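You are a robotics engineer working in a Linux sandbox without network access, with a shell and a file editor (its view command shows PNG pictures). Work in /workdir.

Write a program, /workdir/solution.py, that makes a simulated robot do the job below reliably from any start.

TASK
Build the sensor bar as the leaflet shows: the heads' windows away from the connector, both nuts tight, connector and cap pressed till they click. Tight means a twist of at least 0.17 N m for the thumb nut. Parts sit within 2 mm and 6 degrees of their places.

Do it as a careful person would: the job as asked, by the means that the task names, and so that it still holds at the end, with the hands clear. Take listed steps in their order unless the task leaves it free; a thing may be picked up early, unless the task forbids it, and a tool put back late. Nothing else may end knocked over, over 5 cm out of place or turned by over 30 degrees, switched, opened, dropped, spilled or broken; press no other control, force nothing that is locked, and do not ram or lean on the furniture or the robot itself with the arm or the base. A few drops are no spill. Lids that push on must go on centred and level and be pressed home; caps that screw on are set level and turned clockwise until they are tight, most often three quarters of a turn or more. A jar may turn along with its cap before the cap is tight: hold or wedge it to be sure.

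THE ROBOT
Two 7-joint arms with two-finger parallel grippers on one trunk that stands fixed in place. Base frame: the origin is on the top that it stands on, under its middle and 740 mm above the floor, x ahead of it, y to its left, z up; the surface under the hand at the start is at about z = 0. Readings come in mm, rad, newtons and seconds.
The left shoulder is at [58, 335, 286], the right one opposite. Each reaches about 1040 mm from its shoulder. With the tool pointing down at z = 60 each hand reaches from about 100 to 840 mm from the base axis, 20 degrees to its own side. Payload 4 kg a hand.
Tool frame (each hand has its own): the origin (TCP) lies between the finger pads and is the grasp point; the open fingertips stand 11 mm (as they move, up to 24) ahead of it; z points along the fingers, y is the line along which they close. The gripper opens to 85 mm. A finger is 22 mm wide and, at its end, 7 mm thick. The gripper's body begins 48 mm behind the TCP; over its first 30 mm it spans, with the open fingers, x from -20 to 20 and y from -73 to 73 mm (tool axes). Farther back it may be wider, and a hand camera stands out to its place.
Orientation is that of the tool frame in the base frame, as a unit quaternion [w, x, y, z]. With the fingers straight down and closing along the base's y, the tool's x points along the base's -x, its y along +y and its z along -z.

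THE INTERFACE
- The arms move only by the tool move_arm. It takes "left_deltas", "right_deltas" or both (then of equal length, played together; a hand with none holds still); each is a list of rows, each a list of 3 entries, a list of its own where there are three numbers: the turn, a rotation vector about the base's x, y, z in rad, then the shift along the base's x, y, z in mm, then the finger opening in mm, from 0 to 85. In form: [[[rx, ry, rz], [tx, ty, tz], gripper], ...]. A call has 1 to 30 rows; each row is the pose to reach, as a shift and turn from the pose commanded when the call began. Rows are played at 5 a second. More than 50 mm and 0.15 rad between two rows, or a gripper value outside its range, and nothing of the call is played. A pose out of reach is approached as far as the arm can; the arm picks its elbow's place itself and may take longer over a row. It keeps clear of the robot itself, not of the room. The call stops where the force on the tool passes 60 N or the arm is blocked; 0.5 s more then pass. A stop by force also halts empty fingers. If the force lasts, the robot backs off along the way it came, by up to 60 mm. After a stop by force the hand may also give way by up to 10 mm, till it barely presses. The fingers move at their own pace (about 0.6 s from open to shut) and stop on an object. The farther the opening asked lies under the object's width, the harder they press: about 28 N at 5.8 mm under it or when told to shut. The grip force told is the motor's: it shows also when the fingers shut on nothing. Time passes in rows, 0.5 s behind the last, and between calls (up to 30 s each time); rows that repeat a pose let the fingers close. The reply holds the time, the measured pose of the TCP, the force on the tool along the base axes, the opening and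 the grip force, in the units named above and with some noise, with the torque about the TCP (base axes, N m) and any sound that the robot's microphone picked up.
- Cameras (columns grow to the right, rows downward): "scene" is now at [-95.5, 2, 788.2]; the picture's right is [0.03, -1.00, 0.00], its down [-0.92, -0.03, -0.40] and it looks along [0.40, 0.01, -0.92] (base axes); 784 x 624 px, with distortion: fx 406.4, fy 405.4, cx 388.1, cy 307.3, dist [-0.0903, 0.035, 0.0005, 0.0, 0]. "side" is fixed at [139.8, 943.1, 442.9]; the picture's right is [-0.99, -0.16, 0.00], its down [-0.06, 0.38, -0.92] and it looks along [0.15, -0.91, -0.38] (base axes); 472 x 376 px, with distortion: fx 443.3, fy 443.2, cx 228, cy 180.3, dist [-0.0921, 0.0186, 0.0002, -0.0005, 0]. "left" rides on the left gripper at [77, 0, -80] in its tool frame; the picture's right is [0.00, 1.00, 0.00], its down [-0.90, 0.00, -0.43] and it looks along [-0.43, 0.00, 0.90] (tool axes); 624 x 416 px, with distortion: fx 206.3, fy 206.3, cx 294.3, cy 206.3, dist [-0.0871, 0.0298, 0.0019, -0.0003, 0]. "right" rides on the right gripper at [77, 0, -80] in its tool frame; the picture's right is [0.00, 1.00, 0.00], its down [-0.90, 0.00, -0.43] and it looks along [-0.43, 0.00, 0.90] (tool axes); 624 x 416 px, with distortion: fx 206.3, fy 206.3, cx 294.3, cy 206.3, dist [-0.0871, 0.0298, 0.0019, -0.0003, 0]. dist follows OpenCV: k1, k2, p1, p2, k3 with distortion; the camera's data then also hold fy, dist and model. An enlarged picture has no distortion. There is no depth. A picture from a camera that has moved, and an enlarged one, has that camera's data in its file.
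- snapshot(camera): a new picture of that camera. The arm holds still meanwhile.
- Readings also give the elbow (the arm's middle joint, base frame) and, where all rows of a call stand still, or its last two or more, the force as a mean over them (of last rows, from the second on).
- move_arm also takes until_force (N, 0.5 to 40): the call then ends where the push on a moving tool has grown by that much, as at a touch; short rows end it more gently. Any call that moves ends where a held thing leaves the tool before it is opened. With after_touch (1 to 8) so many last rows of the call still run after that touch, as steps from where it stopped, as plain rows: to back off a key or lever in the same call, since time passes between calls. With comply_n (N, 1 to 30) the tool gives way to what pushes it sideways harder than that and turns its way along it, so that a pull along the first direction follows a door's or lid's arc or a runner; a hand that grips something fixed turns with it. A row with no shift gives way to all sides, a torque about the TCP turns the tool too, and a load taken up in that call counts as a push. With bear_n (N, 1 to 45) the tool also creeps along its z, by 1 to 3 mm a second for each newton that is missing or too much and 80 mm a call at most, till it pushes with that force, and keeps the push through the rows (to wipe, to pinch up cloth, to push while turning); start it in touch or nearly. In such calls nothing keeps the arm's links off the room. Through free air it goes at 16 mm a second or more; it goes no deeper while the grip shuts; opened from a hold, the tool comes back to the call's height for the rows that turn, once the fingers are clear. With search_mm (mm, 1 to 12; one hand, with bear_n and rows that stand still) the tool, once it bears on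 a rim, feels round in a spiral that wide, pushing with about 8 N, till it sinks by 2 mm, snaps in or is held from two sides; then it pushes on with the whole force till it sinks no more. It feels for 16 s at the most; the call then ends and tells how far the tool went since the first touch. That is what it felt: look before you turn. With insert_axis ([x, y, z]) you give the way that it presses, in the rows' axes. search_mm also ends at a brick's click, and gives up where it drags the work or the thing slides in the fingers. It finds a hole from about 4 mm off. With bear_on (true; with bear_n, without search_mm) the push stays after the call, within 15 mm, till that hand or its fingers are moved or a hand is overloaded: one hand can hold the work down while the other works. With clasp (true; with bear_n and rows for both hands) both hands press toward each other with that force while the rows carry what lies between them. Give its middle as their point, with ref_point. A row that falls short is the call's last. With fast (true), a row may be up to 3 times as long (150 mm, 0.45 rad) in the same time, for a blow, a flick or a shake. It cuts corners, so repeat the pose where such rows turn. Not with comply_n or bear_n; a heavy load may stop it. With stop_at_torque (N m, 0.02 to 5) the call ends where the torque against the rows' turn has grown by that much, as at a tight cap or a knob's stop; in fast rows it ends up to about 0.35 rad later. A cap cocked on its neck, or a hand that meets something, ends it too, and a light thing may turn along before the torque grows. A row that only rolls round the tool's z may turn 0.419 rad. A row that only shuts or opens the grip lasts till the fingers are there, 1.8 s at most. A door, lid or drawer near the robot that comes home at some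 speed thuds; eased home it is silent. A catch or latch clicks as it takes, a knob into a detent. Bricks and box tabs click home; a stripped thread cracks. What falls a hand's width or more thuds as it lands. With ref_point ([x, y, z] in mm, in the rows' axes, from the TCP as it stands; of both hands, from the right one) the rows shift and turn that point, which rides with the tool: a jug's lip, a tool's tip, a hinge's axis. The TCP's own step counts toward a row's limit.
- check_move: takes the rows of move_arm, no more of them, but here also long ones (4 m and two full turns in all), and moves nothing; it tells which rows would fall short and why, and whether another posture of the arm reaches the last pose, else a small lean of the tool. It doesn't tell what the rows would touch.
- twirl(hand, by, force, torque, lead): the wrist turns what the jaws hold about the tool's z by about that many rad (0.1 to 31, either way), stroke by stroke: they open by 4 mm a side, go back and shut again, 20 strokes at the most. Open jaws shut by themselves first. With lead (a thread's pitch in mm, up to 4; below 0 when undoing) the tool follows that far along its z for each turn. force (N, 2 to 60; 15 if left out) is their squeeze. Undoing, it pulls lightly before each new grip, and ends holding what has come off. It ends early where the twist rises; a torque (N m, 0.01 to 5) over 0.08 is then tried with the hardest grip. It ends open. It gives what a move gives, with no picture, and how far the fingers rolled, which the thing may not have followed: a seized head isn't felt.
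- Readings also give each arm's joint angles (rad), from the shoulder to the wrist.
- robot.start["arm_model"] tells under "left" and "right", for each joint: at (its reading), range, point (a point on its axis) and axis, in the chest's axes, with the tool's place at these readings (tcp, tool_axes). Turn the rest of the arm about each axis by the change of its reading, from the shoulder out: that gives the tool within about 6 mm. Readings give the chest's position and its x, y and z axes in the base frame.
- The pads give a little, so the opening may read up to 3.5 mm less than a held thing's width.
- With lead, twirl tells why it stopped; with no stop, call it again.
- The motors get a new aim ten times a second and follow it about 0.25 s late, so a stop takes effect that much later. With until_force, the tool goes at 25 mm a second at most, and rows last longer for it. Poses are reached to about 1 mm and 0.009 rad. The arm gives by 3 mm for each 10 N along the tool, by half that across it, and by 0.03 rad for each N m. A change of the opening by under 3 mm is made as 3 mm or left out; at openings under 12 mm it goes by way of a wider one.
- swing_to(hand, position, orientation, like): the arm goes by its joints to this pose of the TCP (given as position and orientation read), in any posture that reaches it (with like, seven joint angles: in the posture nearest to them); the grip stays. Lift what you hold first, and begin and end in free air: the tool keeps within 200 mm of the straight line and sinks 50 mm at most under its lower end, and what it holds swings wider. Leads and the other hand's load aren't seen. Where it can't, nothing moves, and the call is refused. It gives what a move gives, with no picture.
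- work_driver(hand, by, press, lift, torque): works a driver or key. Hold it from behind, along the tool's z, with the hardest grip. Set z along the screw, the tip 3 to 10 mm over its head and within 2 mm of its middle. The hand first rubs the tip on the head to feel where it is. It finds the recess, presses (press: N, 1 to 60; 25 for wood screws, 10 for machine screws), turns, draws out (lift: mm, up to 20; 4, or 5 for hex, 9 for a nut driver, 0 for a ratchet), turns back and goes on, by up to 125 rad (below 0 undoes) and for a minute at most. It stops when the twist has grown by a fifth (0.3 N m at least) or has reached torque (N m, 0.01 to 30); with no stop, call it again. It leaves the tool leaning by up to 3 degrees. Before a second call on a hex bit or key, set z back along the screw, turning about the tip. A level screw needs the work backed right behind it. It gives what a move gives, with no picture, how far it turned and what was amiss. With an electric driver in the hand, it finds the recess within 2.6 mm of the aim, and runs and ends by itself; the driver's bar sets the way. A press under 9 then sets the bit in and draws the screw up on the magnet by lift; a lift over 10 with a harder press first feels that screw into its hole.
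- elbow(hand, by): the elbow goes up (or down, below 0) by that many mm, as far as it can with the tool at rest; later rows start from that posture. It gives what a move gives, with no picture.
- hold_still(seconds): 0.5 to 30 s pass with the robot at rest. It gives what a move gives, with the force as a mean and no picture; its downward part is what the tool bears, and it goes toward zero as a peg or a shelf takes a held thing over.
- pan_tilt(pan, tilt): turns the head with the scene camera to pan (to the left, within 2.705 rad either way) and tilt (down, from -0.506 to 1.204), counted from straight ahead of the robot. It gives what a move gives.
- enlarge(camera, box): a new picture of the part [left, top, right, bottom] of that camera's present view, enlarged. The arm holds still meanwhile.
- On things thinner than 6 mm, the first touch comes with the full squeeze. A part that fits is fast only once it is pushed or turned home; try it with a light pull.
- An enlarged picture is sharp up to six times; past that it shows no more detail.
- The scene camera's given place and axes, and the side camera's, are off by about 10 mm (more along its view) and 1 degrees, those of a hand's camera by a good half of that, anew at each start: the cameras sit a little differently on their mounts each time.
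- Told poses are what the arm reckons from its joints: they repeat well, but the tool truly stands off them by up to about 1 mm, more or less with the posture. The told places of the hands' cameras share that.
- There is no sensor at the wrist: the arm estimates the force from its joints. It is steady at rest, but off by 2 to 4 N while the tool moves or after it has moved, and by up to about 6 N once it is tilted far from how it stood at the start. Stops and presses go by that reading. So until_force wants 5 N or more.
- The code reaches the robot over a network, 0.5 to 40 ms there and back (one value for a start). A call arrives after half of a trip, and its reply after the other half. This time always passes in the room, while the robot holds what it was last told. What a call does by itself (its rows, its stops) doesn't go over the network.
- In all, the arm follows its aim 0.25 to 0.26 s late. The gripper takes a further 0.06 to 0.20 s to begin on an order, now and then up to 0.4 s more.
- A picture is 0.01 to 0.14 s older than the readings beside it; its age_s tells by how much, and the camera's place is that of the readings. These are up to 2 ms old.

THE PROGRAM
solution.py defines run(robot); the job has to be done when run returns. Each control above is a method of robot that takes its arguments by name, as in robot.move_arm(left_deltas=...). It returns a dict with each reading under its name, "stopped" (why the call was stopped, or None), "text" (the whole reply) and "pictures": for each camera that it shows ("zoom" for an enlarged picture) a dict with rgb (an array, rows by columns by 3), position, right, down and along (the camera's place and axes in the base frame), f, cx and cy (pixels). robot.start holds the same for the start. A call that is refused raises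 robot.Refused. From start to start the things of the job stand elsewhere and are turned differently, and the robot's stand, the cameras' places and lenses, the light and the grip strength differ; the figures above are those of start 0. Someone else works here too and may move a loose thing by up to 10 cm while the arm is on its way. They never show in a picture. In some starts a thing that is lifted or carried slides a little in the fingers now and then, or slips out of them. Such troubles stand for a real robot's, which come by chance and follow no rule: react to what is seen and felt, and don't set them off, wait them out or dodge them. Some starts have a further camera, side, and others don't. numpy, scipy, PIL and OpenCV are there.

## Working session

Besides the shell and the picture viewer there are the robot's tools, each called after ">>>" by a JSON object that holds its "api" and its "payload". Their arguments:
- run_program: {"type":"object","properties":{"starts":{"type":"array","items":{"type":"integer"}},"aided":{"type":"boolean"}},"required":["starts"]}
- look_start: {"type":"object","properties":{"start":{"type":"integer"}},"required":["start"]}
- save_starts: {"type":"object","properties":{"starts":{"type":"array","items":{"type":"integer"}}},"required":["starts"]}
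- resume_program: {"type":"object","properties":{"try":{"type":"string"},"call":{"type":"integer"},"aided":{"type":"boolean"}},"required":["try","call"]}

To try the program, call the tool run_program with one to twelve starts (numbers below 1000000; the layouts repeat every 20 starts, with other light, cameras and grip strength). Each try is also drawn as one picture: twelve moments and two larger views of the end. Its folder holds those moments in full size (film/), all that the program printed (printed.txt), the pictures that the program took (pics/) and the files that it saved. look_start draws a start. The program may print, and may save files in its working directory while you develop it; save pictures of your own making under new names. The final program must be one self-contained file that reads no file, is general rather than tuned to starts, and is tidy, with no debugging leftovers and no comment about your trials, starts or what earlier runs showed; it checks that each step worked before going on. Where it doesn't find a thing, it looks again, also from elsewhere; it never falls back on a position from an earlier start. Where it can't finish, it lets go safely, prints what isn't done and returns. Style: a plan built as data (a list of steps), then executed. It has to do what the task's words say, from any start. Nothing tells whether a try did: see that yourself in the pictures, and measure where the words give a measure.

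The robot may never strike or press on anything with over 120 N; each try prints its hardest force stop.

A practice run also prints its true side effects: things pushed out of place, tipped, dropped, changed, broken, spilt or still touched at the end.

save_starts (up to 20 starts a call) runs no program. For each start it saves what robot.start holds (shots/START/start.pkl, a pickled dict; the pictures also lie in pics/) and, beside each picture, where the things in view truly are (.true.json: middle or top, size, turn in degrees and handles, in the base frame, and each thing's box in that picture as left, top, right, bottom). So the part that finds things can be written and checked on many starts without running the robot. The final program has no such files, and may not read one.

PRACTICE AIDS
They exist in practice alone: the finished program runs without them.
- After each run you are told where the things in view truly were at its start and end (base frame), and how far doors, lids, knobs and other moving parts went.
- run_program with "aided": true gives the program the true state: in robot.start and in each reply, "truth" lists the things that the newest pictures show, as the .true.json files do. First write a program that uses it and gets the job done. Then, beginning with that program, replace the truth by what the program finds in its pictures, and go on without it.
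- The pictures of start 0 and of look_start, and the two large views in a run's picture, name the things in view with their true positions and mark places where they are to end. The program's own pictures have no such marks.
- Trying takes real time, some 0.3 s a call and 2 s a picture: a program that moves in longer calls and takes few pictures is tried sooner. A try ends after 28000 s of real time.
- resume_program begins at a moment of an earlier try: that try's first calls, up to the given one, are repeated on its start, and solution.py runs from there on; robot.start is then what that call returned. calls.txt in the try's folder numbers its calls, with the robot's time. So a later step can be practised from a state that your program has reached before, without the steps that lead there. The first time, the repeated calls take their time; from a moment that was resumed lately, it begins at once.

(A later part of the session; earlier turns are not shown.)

```bash
cd /workdir && cat src/e_arm.py src/f_room.py src/g_bench.py
```

```text
# ---------------------------------------------------------------- arms

DOWN = turn(y=np.pi)
LOOK = 25.5 * DEG
CAMERA = frame((77, 0, -80), [[0, -np.cos(LOOK), -np.sin(LOOK)], [1, 0, 0],
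                              [0, -np.sin(LOOK), np.cos(LOOK)]])
WRIST = 309.5           # from the wrist's bend to the TCP
FINGER = 11             # half a finger's width
OPEN = 85
GIVE = 0.4              # how far the arm gives for each newton along the fingers


def fingertip(opening):
    """How far the fingertips stand ahead of the TCP at this opening."""
    return 0.97 * np.sqrt(57.15 ** 2 - (opening / 2 - 4.9) ** 2) - 30.95


def hand_solids(opening):
    """Fingers, links and palm in the tool's frame."""
    tip, gap = fingertip(opening), opening / 2
    solids = [slab(76, 86, -150, -58)]
    for side in (-1, 1):
        finger = [(FINGER, gap, tip), (FINGER, gap + 7, tip), (FINGER, gap + 14, tip - 9),
                  (FINGER, gap + 14, tip - 40), (FINGER, gap, tip - 40)]
        links = [(14, gap, tip - 38), (14, gap + 32, tip - 41), (20, 73, -62), (20, 4, -75),
                 (20, gap, tip - 50)]
        solids += [Solid([(x * half, side * y, z) for half, y, z in corners for x in (-1, 1)])
                   for corners in (finger, links)]
    return solids


@functools.lru_cache(64)
def hand_points(opening):
    """Points on the hand's skin in the tool's frame, and the room that each needs."""
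    tip, gap = fingertip(opening), opening / 2
    fingers = [(x, side * (gap + y), tip - back) for side in (-1, 1) for x in np.linspace(-11, 11, 5)
               for y, back in ((0, 0), (3.5, 0), (7, 0), (0, 9), (13, 9), (0, 22), (13, 22), (13, 36))]
    links = [(x, side * y, z) for side in (-1, 1) for x in (-15, 0, 15)
             for y, z in ((gap + 16, tip - 40), (gap + 31, tip - 43), (72, -60))]
    body = [circle(45, z, corners=10) for z in (-75, -120, -170, -220)]
    boxes = [oblong(34, 30, z, 86)[::2] for z in (-75, -112)] + [
        oblong(26, 40, z, -50)[::2] for z in (-72, -120)] + [oblong(30, 90, -155, 58)[::2]]
    rest = np.concatenate([links] + body + boxes)
    return np.r_[fingers, rest], np.r_[np.full(len(fingers), 0.6), np.full(len(rest), 5.0)]


def skin(shape):
    """Points on the box around a shape."""
    low, high = shape.points.min(0), shape.points.max(0)
    return np.array(list(itertools.product(*(
        np.linspace(a, b, int((b - a) / 25) + 2) for a, b in zip(low, high)))))


def above(point, yaw, lean=0):
    """The tool at a point, pointing down, its camera toward yaw + 180 degrees and raised by lean."""
    return frame(point) @ turn(z=yaw) @ DOWN @ turn(y=lean)


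class Arm:
    """One arm with its hand and camera."""

    def __init__(self, robot, side):
        self.robot, self.side = robot, side
        self.outward = 1 if side == "left" else -1
        model = robot.start["arm_model"][side]
        chest = frame(robot.start["chest position"], np.transpose(robot.start["chest axes"]))
        self.zero = np.array(model["at"])
        self.limits = np.array(model["range"]) + (0.1, -0.1)
        self.limits[3] = 0.3, model["range"][3][1] - 0.05
        self.pivots = carry(chest, model["point"])
        self.hinges = unit(np.array(model["axis"]) @ chest[:3, :3].T)
        self.end = chest @ frame(model["tcp"], np.transpose(model["tool_axes"]))
        self.foot = self.pivots[0] * (1, 1, 0)
        self.mount_error = np.eye(4)
        self.bar = None             # the bar's pose by this arm's reckoning
        self.gains = 1              # the camera's colour balance
        self.load = None            # the thing in the fingers, with its pose in the tool's frame
        self.held = 0               # the opening that the load was taken with
        self.taken = None           # the load's pose as it was taken, or has slid to
        self.lean = 0               # the lean with which the tool is to set it down
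        self.clicked = False        # whether something has been heard to snap in
        self.bias = np.zeros(3)     # from the told TCP to where the camera's data put it
        self.order = OPEN           # the opening that was last asked for
        self.read(robot.start)
        self.aim = self.pose        # the pose that was last asked for

    # kinematics

    def chain(self, joints):
        """The joints' places and axes, and the tool's pose, at these angles."""
        axes, place = np.eye(3), np.zeros(3)
        pivots, hinges = np.empty((7, 3)), np.empty((7, 3))
        for i, angle in enumerate(joints - self.zero):
            pivots[i], hinges[i] = axes @ self.pivots[i] + place, axes @ self.hinges[i]
            axes = axes @ rotation(self.hinges[i] * angle)
            place = pivots[i] - axes @ self.pivots[i]
        return pivots, hinges, frame(place, axes) @ self.end

    def solve(self, pose, seed):
        """Joint angles near the seed, with its elbow roll, that reach a pose; or None."""
        joints, free = np.array(seed, float), [0, 1, 3, 4, 5, 6]
        for _ in range(25):
            pivots, hinges, tool = self.chain(joints)
            miss = between(tool, pose) * (1, 1, 1, 300, 300, 300)
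            if norm(miss) < 0.2:
                inside = (joints > self.limits[:, 0]) & (joints < self.limits[:, 1])
                return joints if inside.all() and abs(joints[5]) > 0.2 else None
            slope = np.c_[np.cross(hinges, tool[:3, 3] - pivots), 300 * hinges][free]
            step = np.linalg.solve(slope @ slope.T + 25 * np.eye(6), slope @ miss)
            joints[free] += step / max(1, 1.5 * abs(step[:5]).max())
            joints = (joints + np.pi) % (2 * np.pi) - np.pi
        return None

    def postures(self, pose):
        """Joint angles that reach a pose with the elbow up and the wrist not turned over."""
        reach = carry(pose, (0, 0, -WRIST)) - self.foot - (0, 0, 286)
        if not 238 < norm(reach) < 728:
            return
        bend = np.arccos((reach @ reach - 421 ** 2 - 314 ** 2) / (2 * 421 * 314))
        lean = np.arccos(reach[2] / norm(reach)) - np.arcsin(314 * np.sin(bend) / norm(reach))
        swing = -self.outward * np.arctan2(reach[1], reach[0])
        for roll in (0, -0.5, 0.5, -1, 1):
            joints = self.solve(pose, [swing + roll / 2, lean, roll, bend, 0, 1, 0])
            if joints is not None and abs(joints[4]) < 1.8:
                yield joints

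    def effort(self, joints):
        """How far a posture is from the present one, and from a plain one."""
        return norm((joints - self.joints) * (1, 1, 1, 1, 1, 1, 0.3)) + abs(joints[2])

    def links(self, joints):
        """Balls along the arm from the shoulder to the wrist, as x, y, z, radius."""
        pivots, _, tool = self.chain(joints)
        corners = [pivots[1], pivots[3], pivots[5], carry(tool, (0, 0, -200))]
        line = np.concatenate([np.linspace(a, b, n, endpoint=False)
                               for a, b, n in zip(corners, corners[1:], (8, 7, 3))])
        return np.c_[line, np.r_[75, 68, np.full(5, 58), 62, 65, np.full(6, 52), 58, 50, 48]], tool

    def outline(self):
        """Points on the hand and its load in the tool's frame, and the room that each needs."""
        points, room = hand_points(self.opening)
        if self.load:
            load = skin(self.load.shape)
            points, room = np.r_[points, load], np.r_[room, np.full(len(load), 2.0)]
        return points, room

    # motion

    def ask(self, control, **arguments):
        try:
            return control(**arguments)
        except self.robot.Refused as why:
            raise NoWay(f"the robot has refused: {why}") from None

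    def read(self, reply):
        w, x, y, z = reply[self.side + "_orientation"]
        self.pose = frame(self.bias + reply[self.side + "_position"],
                          Rotation.from_quat([x, y, z, w]).as_matrix())
        self.joints = np.array(reply[self.side + "_joint angles"])
        self.opening = reply[self.side + "_opening"]
        self.squeeze = reply[self.side + "_grasp_force"]
        self.force = np.array(reply[self.side + "_force"])
        self.stopped, self.text = reply["stopped"], reply["text"]
        self.clicked |= bool(re.search(r"heard:.*(snap|click)", self.text))

    def feel_load(self):
        if self.load and self.opening < self.held - 4:
            raise Trouble(f"the {self.load.name} has slipped out of the fingers")

    def play(self, steps, **how):
        """Plays steps from the aim; tells whether they ran to their end."""
        rows = [[list(step[3:]), list(step[:3]), float(self.order)] for step in steps]
        self.read(self.ask(self.robot.move_arm, **{self.side + "_deltas": rows}, **how))
        last = steps[-1]
        if self.stopped and "row's line" in self.stopped and norm(last[:3]) > 0:
            last = last * (between(self.aim, self.pose)[:3] @ last[:3]) / (last[:3] @ last[:3])
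        self.aim = nudge(self.aim, last)
        miss = between(self.aim, self.pose)
        if norm(miss[:3]) > 3 or norm(miss[3:]) > 0.03:
            self.aim = self.pose
        elif not how:
            self.aim = nudge(self.aim, 0.3 * miss)
        self.feel_load()
        return not self.stopped

    def slide(self, pose, pace=30, **how):
        """Moves straight to a pose, `pace` mm a row; tells whether it got there."""
        step = between(self.aim, pose)
        count = int(np.clip(np.ceil(norm(step[:3]) / pace), 1, 28))
        count = max(count, int(np.ceil(norm(step[3:]) / 0.12)))
        steps = [step * (i + 1) / count for i in range(count)]
        return self.play(steps + [step], **how) and apart(self.pose, pose) < 4

    def go(self, pose, pace=30, **how):
        if not (self.slide(pose, pace, **how) or not self.stopped and self.slide(pose, pace, **how)):
            raise Trouble(f"the {self.side} hand stopped short: {self.stopped}")

    def bear(self, force, **how):
        """Presses along the fingers with this force, then eases off."""
        self.play([np.zeros(6)] * 2, bear_n=force, **how)
        self.aim = self.pose @ shift(z=GIVE * max(0, -self.force @ self.pose[:3, 2] - 2))
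        self.slide(self.pose)

    def grip(self, opening):
        self.order = opening
        self.play([np.zeros(6)] * 2)

    def release(self):
        """Opens the fingers and draws back."""
        self.load = None
        self.grip(self.held + 10)
        self.go(self.aim @ shift(z=-30), 10)
        self.go(shift(z=60) @ self.aim)

    def twirl(self, torque):
        """Turns the load clockwise by a few strokes; gives the twist at which it has stopped, or 0."""
        self.read(self.ask(self.robot.twirl, hand=self.side, by=10, force=15, torque=torque, lead=PITCH))
        self.aim, stopped = self.pose, self.stopped or ""
        self.grip(self.held + 10)
        if "shut on nothing" in stopped:
            raise Trouble(f"the fingers have lost the {self.load.name}")
        slipped = re.search(r"at about ([\d.]+) N m", stopped)
        return torque if "rose to the torque" in stopped else float(slipped[1]) if slipped else 0

    def swings(self, postures):
        """Goes through these postures; tells whether the robot had a way to each."""
        for joints in postures:
            pose = self.chain(joints)[2]
            x, y, z, w = Rotation.from_matrix(pose[:3, :3]).as_quat()
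            try:
                self.read(self.ask(self.robot.swing_to, hand=self.side, position=list(pose[:3, 3]),
                                   orientation=[w, x, y, z], like=list(joints)))
            except NoWay:
                return False
            self.aim = self.pose
            self.feel_load()
            if self.stopped:
                raise Trouble(f"the {self.side} arm was stopped: {self.stopped}")
        return True

    # pictures

    def look(self, points):
        """An enlarged picture of these points."""
        box = box_around(self.robot.start["pictures"][self.side],
                         self.pose @ CAMERA @ self.mount_error, points)
        view = View(self.ask(self.robot.enlarge, camera=self.side, box=box)["pictures"]["zoom"],
                    self.mount_error, self.gains)
        view.tool = view.told @ inv(CAMERA)
        change = 0.5 * (view.tool[:3, 3] - self.pose[:3, 3])
        self.bias = self.bias + change
        self.pose, self.aim = frame(change) @ self.pose, frame(change) @ self.aim
        view.blinds = [solid.moved(view.tool) for solid in hand_solids(self.opening)]
        return view


def box_around(lens, camera, points):
    """The part of a camera's plain picture that shows these points."""
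    size = np.array(lens["rgb"].shape[1::-1])
    local = carry(inv(camera), points)
    flat = np.clip(local[:, :2] / np.maximum(local[:, 2:], 1), -1.7, 1.7)
    square = np.minimum((flat ** 2).sum(1, keepdims=True), 3.5)
    k1, k2 = lens.get("dist", (0, 0))[:2]
    pixels = flat * (1 + k1 * square + k2 * square ** 2) * lens["f"] + (lens["cx"], lens["cy"])
    low = np.clip(pixels.min(0) - 4, 0, size - 40)
    high = np.clip(pixels.max(0) + 4, low + 10, size)
    grow = np.maximum(size / 7 - (high - low), 0) / 2
    return [int(edge) for edge in np.r_[np.maximum(low - grow, 0), np.minimum(high + grow, size)]]


# ---------------------------------------------------------------- room to move

def balls(start, end, radius):
    count = int(norm(np.subtract(end, start)) / 30) + 2
    return np.c_[np.linspace(start, end, count), np.full(count, radius)]


MAST = np.r_[balls((0, 0, 0), (0, 0, 140), 46), balls((10, 0, 130), (50, 0, 130), 32),
             balls((0, 0, 150), (-200, 0, 760), 40), balls((-110, 0, 810), (-110, 0, 830), 110)]
PARTITION = 740         # nothing of the robot goes farther ahead than this
LOOSE = 34              # no loose thing reaches this high, wherever it is put

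# Ways to bow a path: not at all, outward, inward, and round the arm's foot either way.
BOWS = np.array([(0, 0, 0, 0, 0, 0, 0), (0, 0.2, 0, -0.45, 0, 0.25, 0), (0, -0.2, 0, 0.4, 0, -0.2, 0),
                 (0.25, 0, 0, 0, 0, 0, 0), (-0.25, 0, 0, 0, 0, 0, 0)])


class Room:
    """What one arm has to keep clear of: the bench, things on it, and the robot."""

    def __init__(self, arm, other, others_joints, solids):
        self.arm, self.solids = arm, solids
        self.bounds = np.array([[s.points.min(0), s.points.max(0)] for s in solids]).reshape(-1, 2, 3)
        links, tool = other.links(others_joints)
        hand = balls(tool[:3, 3], carry(tool, (0, 0, -200)), 95)
        self.others = np.r_[MAST, balls(other.foot, other.foot + (0, 0, 240), 50), links, hand]
        self.column = balls(arm.foot, arm.foot + (0, 0, 240), 50)

    def gap(self, points, room):
        """How much the tightest of these points has to spare."""
        spare = np.minimum(points[:, 2], PARTITION - points[:, 0])
        near = ((self.bounds[:, 0] < points.max(0) + 15) & (self.bounds[:, 1] > points.min(0) - 15))
        for index in np.nonzero(near.all(1))[0]:
            spare = np.minimum(spare, self.solids[index].distance(points))
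< truncated lines 306-449 >
...nch, with what it knows of the things there."""

    def __init__(self, robot):
        self.robot = robot
        self.arms = [Arm(robot, "left"), Arm(robot, "right")]
        self.parked = set()
        self.leaflet = [slab(300, 2000, 0, 270, x=720)]     # anywhere at the back, till it is seen
        self.racks = []
        self.bar = None             # the bar's pose
        self.done = []              # the steps whose parts are in place
        self.things = []            # all that is loose, the last handled first
        self.failures = []          # the tool's poses at which nothing was got hold of
        self.lost = {}              # where a thing that has gone was last known to be

    def to_do(self):
        return [step for step in PLAN if step not in self.done]

    def built(self, but=None):
        """The jig with all that is in place, in the bar's frame."""
        return sum((step.shape for step in self.done if step is not but), JIG)

    def solids(self, but=None):
        built = [] if self.bar is None else self.built().moved(self.bar).solids
        return self.leaflet + self.racks + built + [
            solid for thing in self.things if thing is not but for solid in thing.shape.solids]

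    # getting about

    def other(self, arm):
        return self.arms[1 - self.arms.index(arm)]

    def room(self, arm, but=None):
        """The room that an arm has while the other one is parked."""
        other = self.other(arm)
        return Room(arm, other, rest_posture(other), self.solids(but))

    def follow(self, arm, goals):
        """Takes the arm to the first of these postures that it has a free way to."""
        other, hand = self.other(arm), arm.outline()
        room = Room(arm, other, other.joints, self.solids())
        for index, goal in enumerate(goals):
            route = goal is not None and room.spare(goal, hand) > 0 and room.route(arm.joints, goal, hand)
            if route and arm.swings(route):
                return index
        raise NoWay(f"the {arm.side} arm finds no free way")

    def park(self, arm):
        if arm not in self.parked:
            self.follow(arm, [rest_posture(arm)])
            self.parked.add(arm)

    def enter(self, arm, goals):
        """Parks the other arm, then goes to one of these postures; tells to which."""
        if goals:
            self.park(self.other(arm))
            self.parked.discard(arm)
        return self.follow(arm, goals)

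    def travel(self, arm, poses):
        """Takes the tool to whichever of these poses is the easiest to reach."""
        goals = [joints for pose in poses for joints in itertools.islice(arm.postures(pose), 2)]
        self.enter(arm, sorted(goals, key=arm.effort))

    def convey(self, arm, goals):
        """Carries the load low over the bench to over one of these postures; tells to which."""
        arm.go(shift(z=15) @ arm.aim, 8)
        room, hand, air = self.room(arm), arm.outline(), 12 + 0.05 * arm.load.kind.size
        ways = []
        for bow, (index, goal) in itertools.product(BOWS, enumerate(goals)):
            stops = room.skim(arm.joints, goal, bow, hand, air)
            if stops:
                heights = [arm.chain(joints)[2][2, 3] for joints in stops]
                ways.append((max(heights) + 5 * len(stops), heights[0], stops[1:], index))
                if max(heights) < 125:
                    break
        if ways:
            _, height, stops, index = min(ways, key=operator.itemgetter(0))
            arm.go(shift(z=height - arm.pose[2, 3]) @ arm.aim, 15)
            if arm.swings(stops):
                return index
        arm.go(room.lowest(arm.aim, hand, 50), 15)
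        return self.follow(arm, [arm.solve(room.lowest(arm.chain(goal)[2], hand, 50), goal) for goal in goals])

    def nearest_arms(self, place):
        return sorted(self.arms, key=lambda arm: abs(norm(place[:2] - arm.foot[:2]) - 400)
                      + 80 * (arm in self.parked))

    def face(self, place, distance, side=0):
        """Brings a hand's camera to look at a place aslant, from a side where nothing hides it."""
        solids = self.solids()
        while any(solid.distance(place[None])[0] < 0 for solid in solids):
            place = place + (0, 0, 5)
        solids = [solid for solid in solids if solid.distance(place[None])[0] > 12]
        for angles, arm in itertools.product(FACING, self.nearest_arms(place)):
            poses = []
            for yaw, (slant, lean) in itertools.product(np.arange(0, 360, 45) + 20 * side, angles):
                eye = place + carry(turn(z=yaw * DEG) @ turn(y=-slant * DEG), (0, 0, distance))
                if not any(solid.hides(eye, place[None], 8)[0] for solid in solids):
                    poses.append(above(eye, yaw * DEG, lean * DEG) @ frame(-CAMERA[:3, 3]))
            with contextlib.suppress(NoWay):
                self.travel(arm, poses)
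                return arm
        raise NoWay("no camera gets there")

    # the first look round

    def find_jig(self):
        """Finds the jig and the leaflet, roughly, with the head's camera."""
        for arm in self.arms:
            self.park(arm)
        for pan in (0, 0.3, -0.3, 0.6, -0.6):
            self.robot.pan_tilt(pan=pan, tilt=1.16)
            lens = self.robot.snapshot(camera="scene")["pictures"]["scene"]
            box = box_around(lens, View(lens, np.eye(4)).told, area((425, 425 * pan), (275, 550), 0, 270))
            view = View(self.robot.enlarge(camera="scene", box=box)["pictures"]["zoom"], np.eye(4))
            poses = [jig_turned(shift(315), yaw) for yaw in range(-180, 180, 5)]
            jig = max((fit(JIG, pose, [view], (9, 9, 9, 0.02, 0.02, 0.05), 8) for _, pose in
                       match(JIG, poses, view, shift(330, 0, 15), (200, 550), 4, keep=3)), key=SCORE)
            leaflet = max((fit(LEAFLET, shift(x, jig.pose[1, 3] + y) @ turn(z=-90 * DEG), [view],
                               (60, 60, 5, 0.01, 0.01, 0.2), 60)
                           for x in (470, 540) for y in range(-300, 301, 50)), key=SCORE)
            if jig.score > 0.6 and leaflet.score > 0.55:
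                self.bar, self.sheet = flattened(jig.pose), flattened(leaflet.pose)
                self.leaflet = LEAFLET.moved(shift(-10) @ self.sheet).solids
                return
        raise Trouble("the jig and the leaflet aren't found")

    def calibrate(self, arm, rise):
        """Measures how a hand's camera sits, and its colour cast, on the jig."""
        views, arm.gains, arm.mount_error = [], 1, np.eye(4)
        for along, height, yaw, lean in CALIBRATION:
            with contextlib.suppress(NoWay):
                self.travel(arm, [above(carry(self.bar, (along, 0, height + rise)),
                                        heading(self.bar) + (yaw + 90) * DEG, lean * DEG)])
                views.append(arm.look(carry(self.bar, area((15, 0), (165, 65), 0, 20))))
        arm.mount_error, arm.bar = solve_mount(views, self.bar)
        self.bar = arm.bar
        arm.gains = MAT / np.median([np.median(view.plain.reshape(-1, 3), 0) for view in views], 0)

    def sweep(self, arm, places, aside):
        """Views from above of this arm's half of the bench, each with the place it looks at."""
        views = []
        for x, y in places:
            place = np.array([x + aside, self.bar[1, 3] + (y + aside) * arm.outward])
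            with contextlib.suppress(NoWay):
                self.travel(arm, [above((*place, 350), (yaw + aside) * DEG) for yaw in (0, 180)])
                views.append((arm.look(area(place, (170, 200))), place))
        return views

    def survey(self, aside):
        """Finds the jig, gets to know the hands' cameras, and finds all that is laid out."""
        self.find_jig()
        views = []
        for arm in self.arms:
            persist(functools.partial(self.calibrate, arm), (0, 25, 50))
            views += self.sweep(arm, SWEEP, aside)
        found = fit(LEAFLET, self.sheet, [view for view, _ in views], (20, 20, 1, 0.005, 0.005, 0.1), 40)
        if found.score > 0.6:
            self.leaflet = LEAFLET.moved(found.pose).solids
        for name, kind in KINDS.items():
            count = max(1, sum(step.name == name for step in PLAN))
            rests = kind.rests[:1] if kind.repeat else kind.rests
            for thing in self.search(name, views, (190, 280), [kind.level], rests, count):
                self.things.append(thing)
                if kind.long and kind.level:
                    self.racks += RACK.moved(thing.pose @ shift(kind.middle[0])).solids

    # keeping track

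    def could_lie(self, thing, solids):
        """Whether a thing is in a seat of its own, or else lies on something and within nothing."""
        if any(apart(self.bar @ step.seat, thing.pose) < 8 for step in self.to_do() if step.name == thing.name):
            return True
        under = np.r_[skin(thing.shape), [thing.middle]] * (1, 1, 0) + (0, 0, thing.level)
        borne = thing.level < 1 or any(solid.broad and solid.distance(under).min() < 2 for solid in solids)
        return borne and all(solid.distance(thing.middle[None])[0] > 0 for solid in solids)

    def search(self, name, views, half, levels, rests, count=1, but=None):
        """The likeliest things of a kind in these pictures, of those that aren't known yet."""
        kind, solids = KINDS[name], self.solids(but)
        views = [(view.behind(solids), place) for view, place in views]
        rough = [(score, pose) for (view, place), level in itertools.product(views, levels)
                 for score, pose in spot(kind, view, place, half, level, rests, count + 2)
                 if len(levels) == 1 or self.could_lie(Thing(name, pose), solids)]
        return [Thing(name, found.pose) for found in confirm(kind, rough, [view for view, _ in views], count)]

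    def levels_near(self, name, place, half):
        """The heights that a thing may have come to lie at, near a place."""
        levels = {0} | {step.seat[2, 3] for step in self.to_do()
                        if step.name == name and apart(self.bar, frame(place)) < half + 140}
        for solid in self.solids():
            top = solid.points[:, 2].max()
            if solid.broad and solid.distance(np.array([[*place[:2], top]]))[0] < half:
                levels.add(round(top))
        return [level for level in sorted(levels) if level < 60 and level - 1 not in levels]

    def evidence(self, thing, pose, view):
        found = fit(thing.kind.shape, pose, [view.behind(self.solids(thing))], LYING, 4)
        return found.support if found.score > 0.35 else 0

    def update(self, thing, view, anew=False):
        """Finds a thing in a view, where it was or nearby; gives the support that it has there."""
        kind, place, best = thing.kind, thing.middle, self.evidence(thing, thing.pose, view)

        def look(half, levels, rests, need):
            for found in self.search(thing.name, [(view, place)], (half, half), levels, rests, but=thing):
                evidence = self.evidence(thing, found.pose, view)
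                if evidence > need:
                    thing.pose = found.pose
                    return evidence
            return best

        if anew or best < LIKELY:
            best = look(9, [thing.level], kind.rests[:1] if kind.long else kind.rests, max(best - 0.1, LIKELY))
        if best < LIKELY:
            best = look(130, self.levels_near(thing.name, place, 130), kind.rests, max(best + 0.2, LIKELY))
        return best

    def examine(self, thing, side):
        """Looks at a thing and its neighbours; gives the support that it has from close by."""
        try:
            arm = self.face(thing.middle, 280 if thing.kind.long else 210, side)
        except NoWay:
            return 0
        wide = arm.look(around(thing.shape, 130))
        for other in sorted(self.things, key=lambda other: -other.kind.size):
            points = other.shape.points
            near = min(solid.distance(points).min() for solid in thing.shape.solids) < 110
            if other is not thing and near and wide.behind(self.solids(other)).shows(points).mean() > 0.4:
                self.update(other, wide)
        self.update(thing, wide)
        close = arm.look(around(thing.shape, 14))
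        evidence = self.update(thing, close, anew=True)
        found = refine(thing, [close.behind(self.solids(thing))])
        if evidence > LIKELY and (angle_between(found.pose, thing.pose) > 2 * DEG or apart(found.pose, thing.pose) > 2):
            thing.pose = found.pose
        return evidence

    def seek(self, name, side):
        """What might be a thing that has gone: first round its last place, then all over the bench."""
        kind, place = KINDS[name], self.lost.get(name)
        if place is not None:
            with contextlib.suppress(NoWay):
                view = self.face(place * (1, 1, 0), 300, side).look(area(place, (170, 170)))
                levels = self.levels_near(name, place, 170)
                yield from self.search(name, [(view, place)], (170, 170), levels, kind.rests, 2)
        views = [view for arm in self.arms for view in self.sweep(arm, SWEEP + BY_THE_MAST, 30 * side)]
        for levels in {0, kind.level}, self.levels_near(name, self.bar[:3, 3], 1000):
            yield from self.search(name, views, (190, 280), levels, kind.rests, 3)

    def failures_at(self, thing):
        return [tool for tool in self.failures
                if norm(tool[:2, 3] - thing.middle[:2]) < 15 + thing.kind.size / 4]

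    def candidates(self, name):
        """What to examine for a thing of this kind, and from which side: first where it is known to be."""
        known = [thing for thing in self.things if thing.name == name]
        if len(known) >= sum(step.name == name for step in self.to_do()):
            self.things.remove(known[0])
            self.lost[name] = known[0].middle
            yield from ((replace(known[0]), side) for side in (0, 1))
        yield from ((thing, side) for side in (0, 1) for thing in self.seek(name, side))

    def locate(self, name):
        """The likeliest thing of this kind, seen from close by."""
        known, found = [thing.middle for thing in self.things if thing.name == name], []
        for thing, side in self.candidates(name):
            self.things.insert(0, thing)
            try:
                evidence = self.examine(thing, side + len(self.failures))
            finally:
                self.things.remove(thing)
            expected = any(norm(thing.middle - place) < 12 for place in known)
            credit = evidence + 0.3 * expected - 0.15 * len(self.failures_at(thing))
            if evidence > LIKELY:
                found.append((credit, thing))
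                if credit > SURE:
                    break
        if not found:
            raise Trouble(f"no {name} is found")
        self.things.insert(0, max(found, key=operator.itemgetter(0))[1])
        return self.things[0]
```

```bash
cd /workdir && cat src/h_hands.py
```

```text
# ---------------------------------------------------------------- grasps

LEANS = (-44 * DEG, 56 * DEG)           # how far the tool can lean with its fingertips at the bench
TIPPING = (55, 50, 45, -35, -40, -45)   # the leans, in degrees, at which a thing is taken to be stood up


@dataclass
class Grasp:
    tool: np.ndarray        # the tool's pose when the fingers have shut
    width: float
    lean_after: float       # the tool's lean when it sets the thing down again
    cost: float
    opening: float = 0

    def way_in(self):
        """Where the tool starts, and where it pauses to look."""
        near = self.tool @ shift(z=-35)
        return [shift(z=70) @ near, near]


def level_way(yaw):
    return np.array([np.cos(yaw), np.sin(yaw), 0])


def tool_at(tips, yaw, lean, width, offset=0):
    """The tool with its fingertips' middle over a point, and their lower corner at its height."""
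    lifted = shift(z=np.sin(abs(lean)) * FINGER + np.sin(lean) * -offset)
    return lifted @ above(tips, yaw, lean) @ shift(offset, 0, -fingertip(width))


def top_grasps(thing, leans):
    """Grasps from above, which leave a thing lying the way it does."""
    kind, points = thing.kind, thing.shape.points
    if thing.upright:
        base, tips, first, spacing = thing.pose, (0, 0, kind.hold[0]), 0, 180
    else:
        base, tips, spacing = np.eye(4), np.r_[thing.middle[:2], thing.level + 1.5], 90
        first = heading(thing.pose, 2 * (thing.pose[2, 2] > -0.7))
    if kind.repeat == 0 and abs(thing.pose[2, 2]) > 0.7:
        spacing = 15
    for yaw, lean, offset in itertools.product(first + np.arange(0, 360, spacing) * DEG,
                                               np.array(leans) * DEG, kind.offsets):
        width = kind.hold[1] if thing.upright else np.ptp(points @ level_way(yaw + 90 * DEG))
        aside = offset + np.clip(16 * lean, -8, 8)      # brings the fingers' lower corner near the middle
        if kind.long or abs(aside) < 9 and FINGER * np.sin(abs(lean)) - aside * np.sin(lean) < 2.5:
            yield Grasp(base @ tool_at(tips, yaw, lean, width, aside), width, lean,
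                        0.4 * abs(offset) + 12 * abs(lean))


def tipping_grasps(thing, leans):
    """Slanting grasps that tip a thing by about a quarter turn toward standing upright."""
    kind, points, lying = thing.kind, thing.shape.points, thing.pose[2, 2] > -0.7
    droop = -np.arcsin(thing.pose[2, 2]) if lying else 0
    height = kind.tipping + 12 * np.sin(droop) if lying else min(kind.tipping, 0)
    aheads = [heading(thing.pose, 2) + np.pi] if lying else (
        heading(thing.pose) + np.arange(0, 360, 180 if kind.repeat else 30) * DEG)
    for ahead, lean in itertools.product(aheads, np.array(leans) * DEG):
        way = level_way(ahead)
        width = np.ptp(points @ level_way(ahead + 90 * DEG))
        tips = thing.middle + way * (((points - thing.middle) @ way).max() - height - FINGER * np.cos(lean))
        tips[2] = thing.level + 1
        after = lean - np.sign(lean) * (90 * DEG + droop)
        if abs(after - np.clip(after, *LEANS)) < 8 * DEG:
            yield Grasp(tool_at(tips, ahead + np.pi * (lean > 0), lean, width), width, after,
                        20 * min(abs(lean - 55 * DEG), abs(lean + 25 * DEG)))


def pivot(point, lean):
    """A turn about the y direction through a point."""
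    return frame(point) @ turn(y=lean) @ frame(-point)


def squared(thing, axis):
    """A thing's pose, turned about its middle till it lies flush against a plane across this axis."""
    normal = thing.pose[axis, :3]
    flat = thing.kind.repeat or abs(normal[2]) > 0.7
    face = thing.pose[:3, :3] @ unit(normal * (abs(normal) == abs(normal).max() if flat else (1, 1, 0)))
    spin = unit(np.cross(face, np.eye(3)[axis])) * np.arccos(min(1, face[axis]))
    return nudge(frame(thing.middle), np.r_[0, 0, 0, spin]) @ frame(-thing.middle) @ thing.pose


def landing(arm):
    """The pose in which the load will rest at the origin, and that of the tool that sets it down."""
    load = arm.load
    rest = squared(replace(load, pose=above((0, 0, 0), 0, arm.lean) @ load.pose), 2)
    rest = load.kind.lying(frame(axes=rest[:3, :3]))
    tool = rest @ inv(load.pose)
    lean = np.arctan2(-tool[0, 2], -tool[2, 2])
    tool = turn(y=np.clip(lean, *LEANS) - lean) @ tool
    lowest = min(carry(tool, load.shape.points)[:, 2].min(),
                 carry(tool, hand_points(arm.opening)[0])[:, 2].min() - 0.8)
    return rest, shift(z=-lowest) @ tool


# ---------------------------------------------------------------- handling

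# How unsure the pose of a small and of a long thing in the fingers is, in the tool's axes.
HELD = (0.3, 0.2, 1, 0, 0.012, 0), (1.5, 0.7, 1.5, 0.01, 0.04, 0.01)
# How it may have slid there, from the likeliest on: across the fingers, downward, and about their grip.
SLIDES = [([0], [0], [0]), ([0], [-3, 3, 6, 9], [0]), ([0, -5, 5], [0, 4, 8], [0, -0.2, 0.2, -0.4, 0.4])]


class Fitter(Bench):
    """Takes things up and puts them in their places."""

    def passages(self, room, poses, hand):
        """Postures at the first pose from which the tool can move on through the others."""
        for start in room.arm.postures(poses[0]):
            joints = start
            for pose in poses:
                joints = room.arm.solve(pose, joints)
                if joints is None or room.spare(joints, hand) < 0:
                    break
            else:
                yield start

    def roomy(self, thing, grasps, arm):
        """The grasps that have room, each as far open as fits, the best first."""
        room, failed, options = self.room(arm, thing), self.failures_at(thing), []
        for grasp in grasps:
            for margin in (5, 2.5):
                opening = grasp.width + 2 * margin
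                gap = min(room.gap(carry(grasp.tool, points), needs)
                          for points, needs in map(hand_points, (opening, grasp.width)))
                if gap > 0:
                    failures = sum(angle_between(grasp.tool, tool) < 0.5 for tool in failed)
                    cost = grasp.cost - margin - min(gap, 4) + angle_between(grasp.tool, arm.pose)
                    options.append(replace(grasp, opening=opening, cost=cost + 6 * failures))
                    break
        return sorted(options, key=lambda grasp: grasp.cost)

    def feasible(self, thing, arms, grasps):
        """Those of the grasps that these arms can make, the best first: arm, grasp, first posture."""
        grasps = self.roomy(thing, grasps, arms[0]) if arms else []
        for arm in arms:
            room = self.room(arm, thing)
            for grasp in grasps:
                poses = grasp.way_in() + [grasp.tool, shift(z=60) @ grasp.tool]
                for joints in itertools.islice(self.passages(room, poses, hand_points(grasp.opening)), 2):
                    yield arm, grasp, joints

    def onward_grasps(self, thing, placers, leans=TIPPING):
        """Grasps that take an upright thing to the bar, or that tip any other."""
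        arms = self.nearest_arms(thing.middle)
        if thing.upright:
            return self.feasible(thing, [arm for arm in arms if arm in placers], top_grasps(thing, [0]))
        return self.feasible(thing, arms, tipping_grasps(thing, leans))

    def reach_for(self, grasps):
        """Brings a hand over the first of these grasps that it has a way to; gives arm and grasp, or None."""
        for arm, grasp, joints in itertools.islice(grasps, 12):
            with contextlib.suppress(NoWay):
                arm.grip(grasp.opening)
                self.enter(arm, [joints])
                return arm, grasp
        return None

    def take(self, thing, arm, grasp):
        """Takes hold of the thing that the hand is over."""
        self.failures.append(grasp.tool)
        views = [arm.look(around(thing.shape, 12))]
        arm.go(grasp.way_in()[1], until_force=12)
        views.append(arm.look(around(thing.shape, 12)))
        found = refine(thing, [view.behind(self.solids(thing)) for view in views[1 - thing.kind.long:]])
        if found.score < 0.3:
            raise Trouble(f"the {thing.name} isn't where it was")
        tool = found.pose @ inv(thing.pose) @ grasp.tool
        arm.go(tool @ shift(z=-22), until_force=8)
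        arm.go(tool, 4, until_force=8)
        arm.grip(0)
        if not -4.5 < arm.opening - grasp.width < 2.5:
            raise Trouble(f"the fingers have missed the {thing.name}")
        self.things.remove(thing)
        self.failures.pop()
        arm.load = Thing(thing.name, inv(arm.pose) @ found.pose)
        arm.load.pose = shift(y=-arm.load.middle[1]) @ squared(arm.load, 1)
        if thing.upright and not thing.kind.repeat:
            arm.load.pose = arm.load.pose @ turn(z=-heading(DOWN @ arm.load.pose))
        arm.held, arm.taken, arm.lean = arm.opening, arm.load.pose, grasp.lean_after

    def view_load(self, arm):
        return arm.look(carry(arm.pose, around(arm.load.shape, 12)))

    def measure_load(self, arm, views):
        """Finds out how the load sits in the fingers."""
        load, tool = arm.load, views[0].tool
        views = views if load.kind.long else views[:1]
        found = Fit(tool @ arm.taken, 0, -1)
        for slides in SLIDES:
            slack = HELD[load.kind.long or slides is SLIDES[-1]]
            guesses = [shift(z=-drop) @ tool @ shift(x) @ pivot(load.middle, lean) @ arm.taken
                       for x, drop, lean in itertools.product(*slides)]
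            best = max((fit(load.kind.shape, guess, views, slack, 3, tool[:3, :3]) for guess in guesses), key=SUPPORT)
            if best.support > found.support + 0.15:
                found = best
            if found.score > 0.55:
                break
        if found.score < 0.3:
            raise Trouble(f"the {load.name} isn't seen in the fingers")
        load.pose = inv(tool) @ found.pose
        if load.kind.long or apart(load.pose, arm.taken) > 2:
            arm.taken = load.pose

    def let_go(self, arm, pose):
        """Leaves the load, which comes to lie in this pose."""
        self.things.insert(0, Thing(arm.load.name, pose))
        arm.release()

    def free_places(self, arm, tool):
        """Frames on the bare bench with room all round, the handiest for this tool pose first."""
        grid = np.array([(x, self.bar[1, 3] + y, 6) for x in range(120, 541, 30) for y in range(-540, 541, 30)])
        strain = np.array([abs(norm(grid[:, :2] - one.foot[:2], axis=1) - 440) for one in self.arms])
        costs = 0.1 * strain[self.arms.index(arm)] + 0.04 * norm(grid - arm.pose[:3, 3], axis=1)
        solids, places = self.solids(), []
        for yaw in np.arange(0, 360, 30) * DEG:
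            line = grid[:, None] + np.outer(np.linspace(-0.5, 0.5, 9), arm.load.kind.size * level_way(yaw))
            free = np.min([solid.distance(line.reshape(-1, 3)) for solid in solids], 0).reshape(-1, 9).min(1)
            total = costs + 12 * angle_between(turn(z=yaw) @ tool, arm.pose) - 0.6 * np.minimum(free, 75)
            places += [(cost, shift(x, y) @ turn(z=yaw)) for cost, (x, y, _) in zip(total[free > 30], grid[free > 30])]
        return [place for _, place in sorted(places, key=operator.itemgetter(0))]

    def set_aside(self, arm, placers):
        """Sets the load down on the bare bench, where it is easy to take for one of these arms."""
        room, options = self.room(arm), []
        rest, tool = landing(arm)
        back = tool @ shift(z=-30)
        for place in self.free_places(arm, tool):
            if sum(apart(place, other) < 70 for other, _ in options) < 2:
                poses = [place @ pose for pose in (shift(z=50) @ tool, tool, back, shift(z=60) @ back)]
                joints = next(self.passages(room, poses, hand_points(arm.opening + 10)), None)
                onward = self.onward_grasps(Thing(arm.load.name, place @ rest), placers, TIPPING[:1])
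                if joints is not None and any(onward):
                    options.append((place, joints))
            if len(options) == 8:
                break
        options.sort(key=lambda option: arm.effort(option[1]) // 1)
        place = options[self.convey(arm, [joints for _, joints in options])][0]
        with contextlib.suppress(Trouble):
            self.measure_load(arm, [self.view_load(arm)])
        rest, tool = landing(arm)
        arm.go(shift(z=10) @ place @ tool, 10, until_force=8)
        arm.slide(shift(z=-0.6) @ place @ tool, 2, until_force=5)
        self.let_go(arm, place @ rest)

    # at the bar

    def placers(self, step):
        """The arms that reach a step's seat."""
        tips = carry(self.bar @ step.seat, (0, 0, KINDS[step.name].hold[0] + 24))
        return [arm for arm in self.arms if all(
            any(True for _ in arm.postures(above(tips + (0, 0, rise), heading(self.bar) + yaw)))
            for rise in (0, 110) for yaw in (0, np.pi))]

    def measure_bar(self, arm, views, but=None):
        """Finds out where the bar stands by this arm's reckoning; tells whether it is seen."""
        if arm.load:
            views = [view.behind(arm.load.shape.moved(view.tool).solids) for view in views]
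        found = fit(self.built(but), arm.bar, views, (1.5, 1.5, 1, 0.003, 0.003, 0.005), 2.5)
        if found.score > 0.3:
            arm.bar = found.pose
        return found.score > 0.3

    def view_seat(self, arm, step, high):
        """Views of the whole bar, and close up of a seat with what is up to this high over it."""
        kind = KINDS[step.name]
        end = np.sign(carry(inv(self.bar) @ arm.pose, CAMERA[:3, 3])[0]) * STUDS[1]
        close = area((end, 0), (35, 35), 0, high) if kind.long else area((0, 0), (24, 24), 0, high)
        return [arm.look(carry(self.bar @ step.seat, close)),
                arm.look(carry(self.bar, area((15, 0), (140, 45), 0, 60)))]

    def approach(self, arm, step):
        """Carries the load to over its seat, or beside it if it would hide the bar; gives the seat."""
        load, room = arm.load, self.room(arm)
        seats = [step.seat @ turn(z=yaw * DEG) for yaw in range(0, 360, load.kind.repeat or 180)]
        seats.sort(key=lambda seat: -(seat @ inv(load.pose))[0, 0] * step.seat[0, 3])
        options = []
        for seat, aside in itertools.product(seats, (-55, 55) if load.kind.long else (0,)):
            poses = [arm.bar @ shift(0, y, step.rise + z) @ seat @ inv(load.pose)
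                     for y, z in ((aside, 25), (0, 12), (0, 4))]
            options += [(seat, joints) for joints in itertools.islice(
                self.passages(room, poses, hand_points(arm.opening)), 2)]
        if not step.seat[0, 3]:
            options.sort(key=lambda option: arm.effort(option[1]))
        return options[self.convey(arm, [joints for _, joints in options])][0]

    def line_up(self, arm, step):
        """Brings the load exactly over its seat; gives the tool's pose that seats it."""
        arm.bar = flattened(arm.bar)
        load, seat = arm.load, self.approach(arm, step)
        high = step.rise + 12 + load.kind.shape.points[:, 2].max()
        views = self.view_seat(arm, step, high) if load.kind.long else [self.view_load(arm)]
        self.measure_load(arm, views)
        seen = load.kind.long and self.measure_bar(arm, views)
        goal = arm.bar @ seat @ inv(load.pose)
        arm.go(shift(z=step.rise + 12) @ goal, 15, until_force=8)
        for _ in range(4):
            views = self.view_seat(arm, step, high)
            self.measure_load(arm, views)
            seen = self.measure_bar(arm, views) or seen
            last, goal = goal, arm.bar @ seat @ inv(load.pose)
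            arm.go(shift(z=step.rise + 12) @ goal)
            if apart(last, goal) < 1.5 and angle_between(last, goal) < 0.02:
                break
        if not seen:
            raise Trouble("the bar isn't seen")
        return goal

    def put_in(self, arm, step):
        """Lowers the load into its seat, as far as it goes without force."""
        for _ in range(3):
            goal = self.line_up(arm, step)
            arm.go(shift(z=step.rise + 4) @ goal, 4, until_force=8)
            arm.slide(shift(z=step.stop - 1) @ goal, 2, until_force=8)
            if arm.pose[2, 3] - goal[2, 3] > step.stop + 1.5:
                arm.bear(10, search_mm=2)
            if arm.clicked or arm.pose[2, 3] - goal[2, 3] < step.stop + np.clip((step.rise - step.stop) / 2, 1.5, 3):
                return goal
            arm.go(shift(z=step.rise + 15) @ goal, 10)
        raise Trouble(f"the {step.name} doesn't go in")

    def sits(self, arm, step):
        """Whether this arm's camera sees a step's part in its place."""
        shape = KINDS[step.name].shape
        views = self.view_seat(arm, step, shape.points[:, 2].max())
        seen = self.measure_bar(arm, [view.behind(step.shape.moved(arm.bar).solids) for view in views], step)
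        views = [view.behind(self.built(step).moved(arm.bar).solids) for view in views]
        seat = arm.bar @ step.seat
        found = fit(shape, seat, views, (1, 1, 0.5, 0.02, 0.02, 0.04), 3)
        due, shown = (views[0].project(carry(pose, shape.points)) for pose in (seat, found.pose))
        miss = norm(shown - due, axis=1) / views[0].scale(carry(seat, shape.points))
        return seen and found.score > 0.3 and miss.max() < 2

    def inspect(self, step):
        """Whether a step's part is seen in its place, from one side or another."""
        place = carry(self.bar @ step.seat, KINDS[step.name].shape.points).max(0)
        place[:2] = (self.bar @ step.seat)[:2, 3]
        for side in range(2):
            with contextlib.suppress(NoWay):
                if self.sits(self.face(place, 230, side), step):
                    return True
        return False

    def fetch(self, step):
        """Gets a step's part into a hand, upright; gives the arm."""
        placers = self.placers(step)
        for _ in range(5):
            thing = self.locate(step.name)
            onward = self.reach_for(self.onward_grasps(thing, placers))
            found = onward or self.reach_for(self.feasible(
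                thing, self.nearest_arms(thing.middle), top_grasps(thing, [0, 15, -15, 30, -30])))
            if not found:
                self.failures.append(frame(thing.middle))
                raise Trouble(f"no hand can get at the {step.name}")
            arm, grasp = found
            self.take(thing, arm, grasp)
            if onward and thing.upright:
                return arm
            self.set_aside(arm, placers)
        raise Trouble(f"the {step.name} won't come to hand")

    def do(self, step):
        """Fetches a step's part, fits it, and makes sure that it sits."""
        arm = self.fetch(step)
        arm.clicked = False
        goal = arm.bar @ step.seat @ inv(arm.load.pose)
        if not (step.finish and apart(arm.pose, goal) < step.stop + 3):     # else it is half fitted already
            goal = self.put_in(arm, step)
        if step.finish:
            step.finish(arm, goal)
        self.done.append(step)
        arm.release()
        if not (self.sits(arm, step) or self.inspect(step)):
            self.reject(step)

    def reject(self, step):
        """Counts a part as loose again; not one that has been made fast, as that would lift the bar."""
        if not step.finish:
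            self.done.remove(step)
            self.things.insert(0, Thing(step.name, self.bar @ step.seat))
        raise Trouble(f"the {step.name} isn't seen in its place")

    def look_over(self, coming):
        """Checks the small parts that lie loose in the bar, while the long one that is to cover them is aside."""
        if KINDS[coming.name].long and any(thing.name == coming.name and thing.level < 15 for thing in self.things):
            for step in itertools.takewhile(lambda step: not KINDS[step.name].long, self.done[::-1]):
                if not step.finish and not self.inspect(step):
                    self.reject(step)

    def recover(self, carrying):
        """Empties the hands and lifts them clear; a load is carried to the bench, or else put down where it is."""
        for arm in self.arms:
            load = arm.load
            if load and arm.opening < arm.held - 4:
                arm.load, self.lost[load.name] = None, carry(arm.pose, load.middle)
            elif load and carrying and arm.order == 0:
                self.set_aside(arm, self.arms)
            elif load:
                if arm.order == 0:
                    arm.slide(shift(z=-arm.pose[2, 3]) @ arm.aim, 4, until_force=6)
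                self.let_go(arm, arm.pose @ load.pose)
            if arm not in self.parked:
                arm.grip(max(arm.order, min(OPEN, arm.opening + 8)))
                arm.slide(shift(z=max(0, 130 - arm.pose[2, 3])) @ arm.aim, 15, until_force=15)
```

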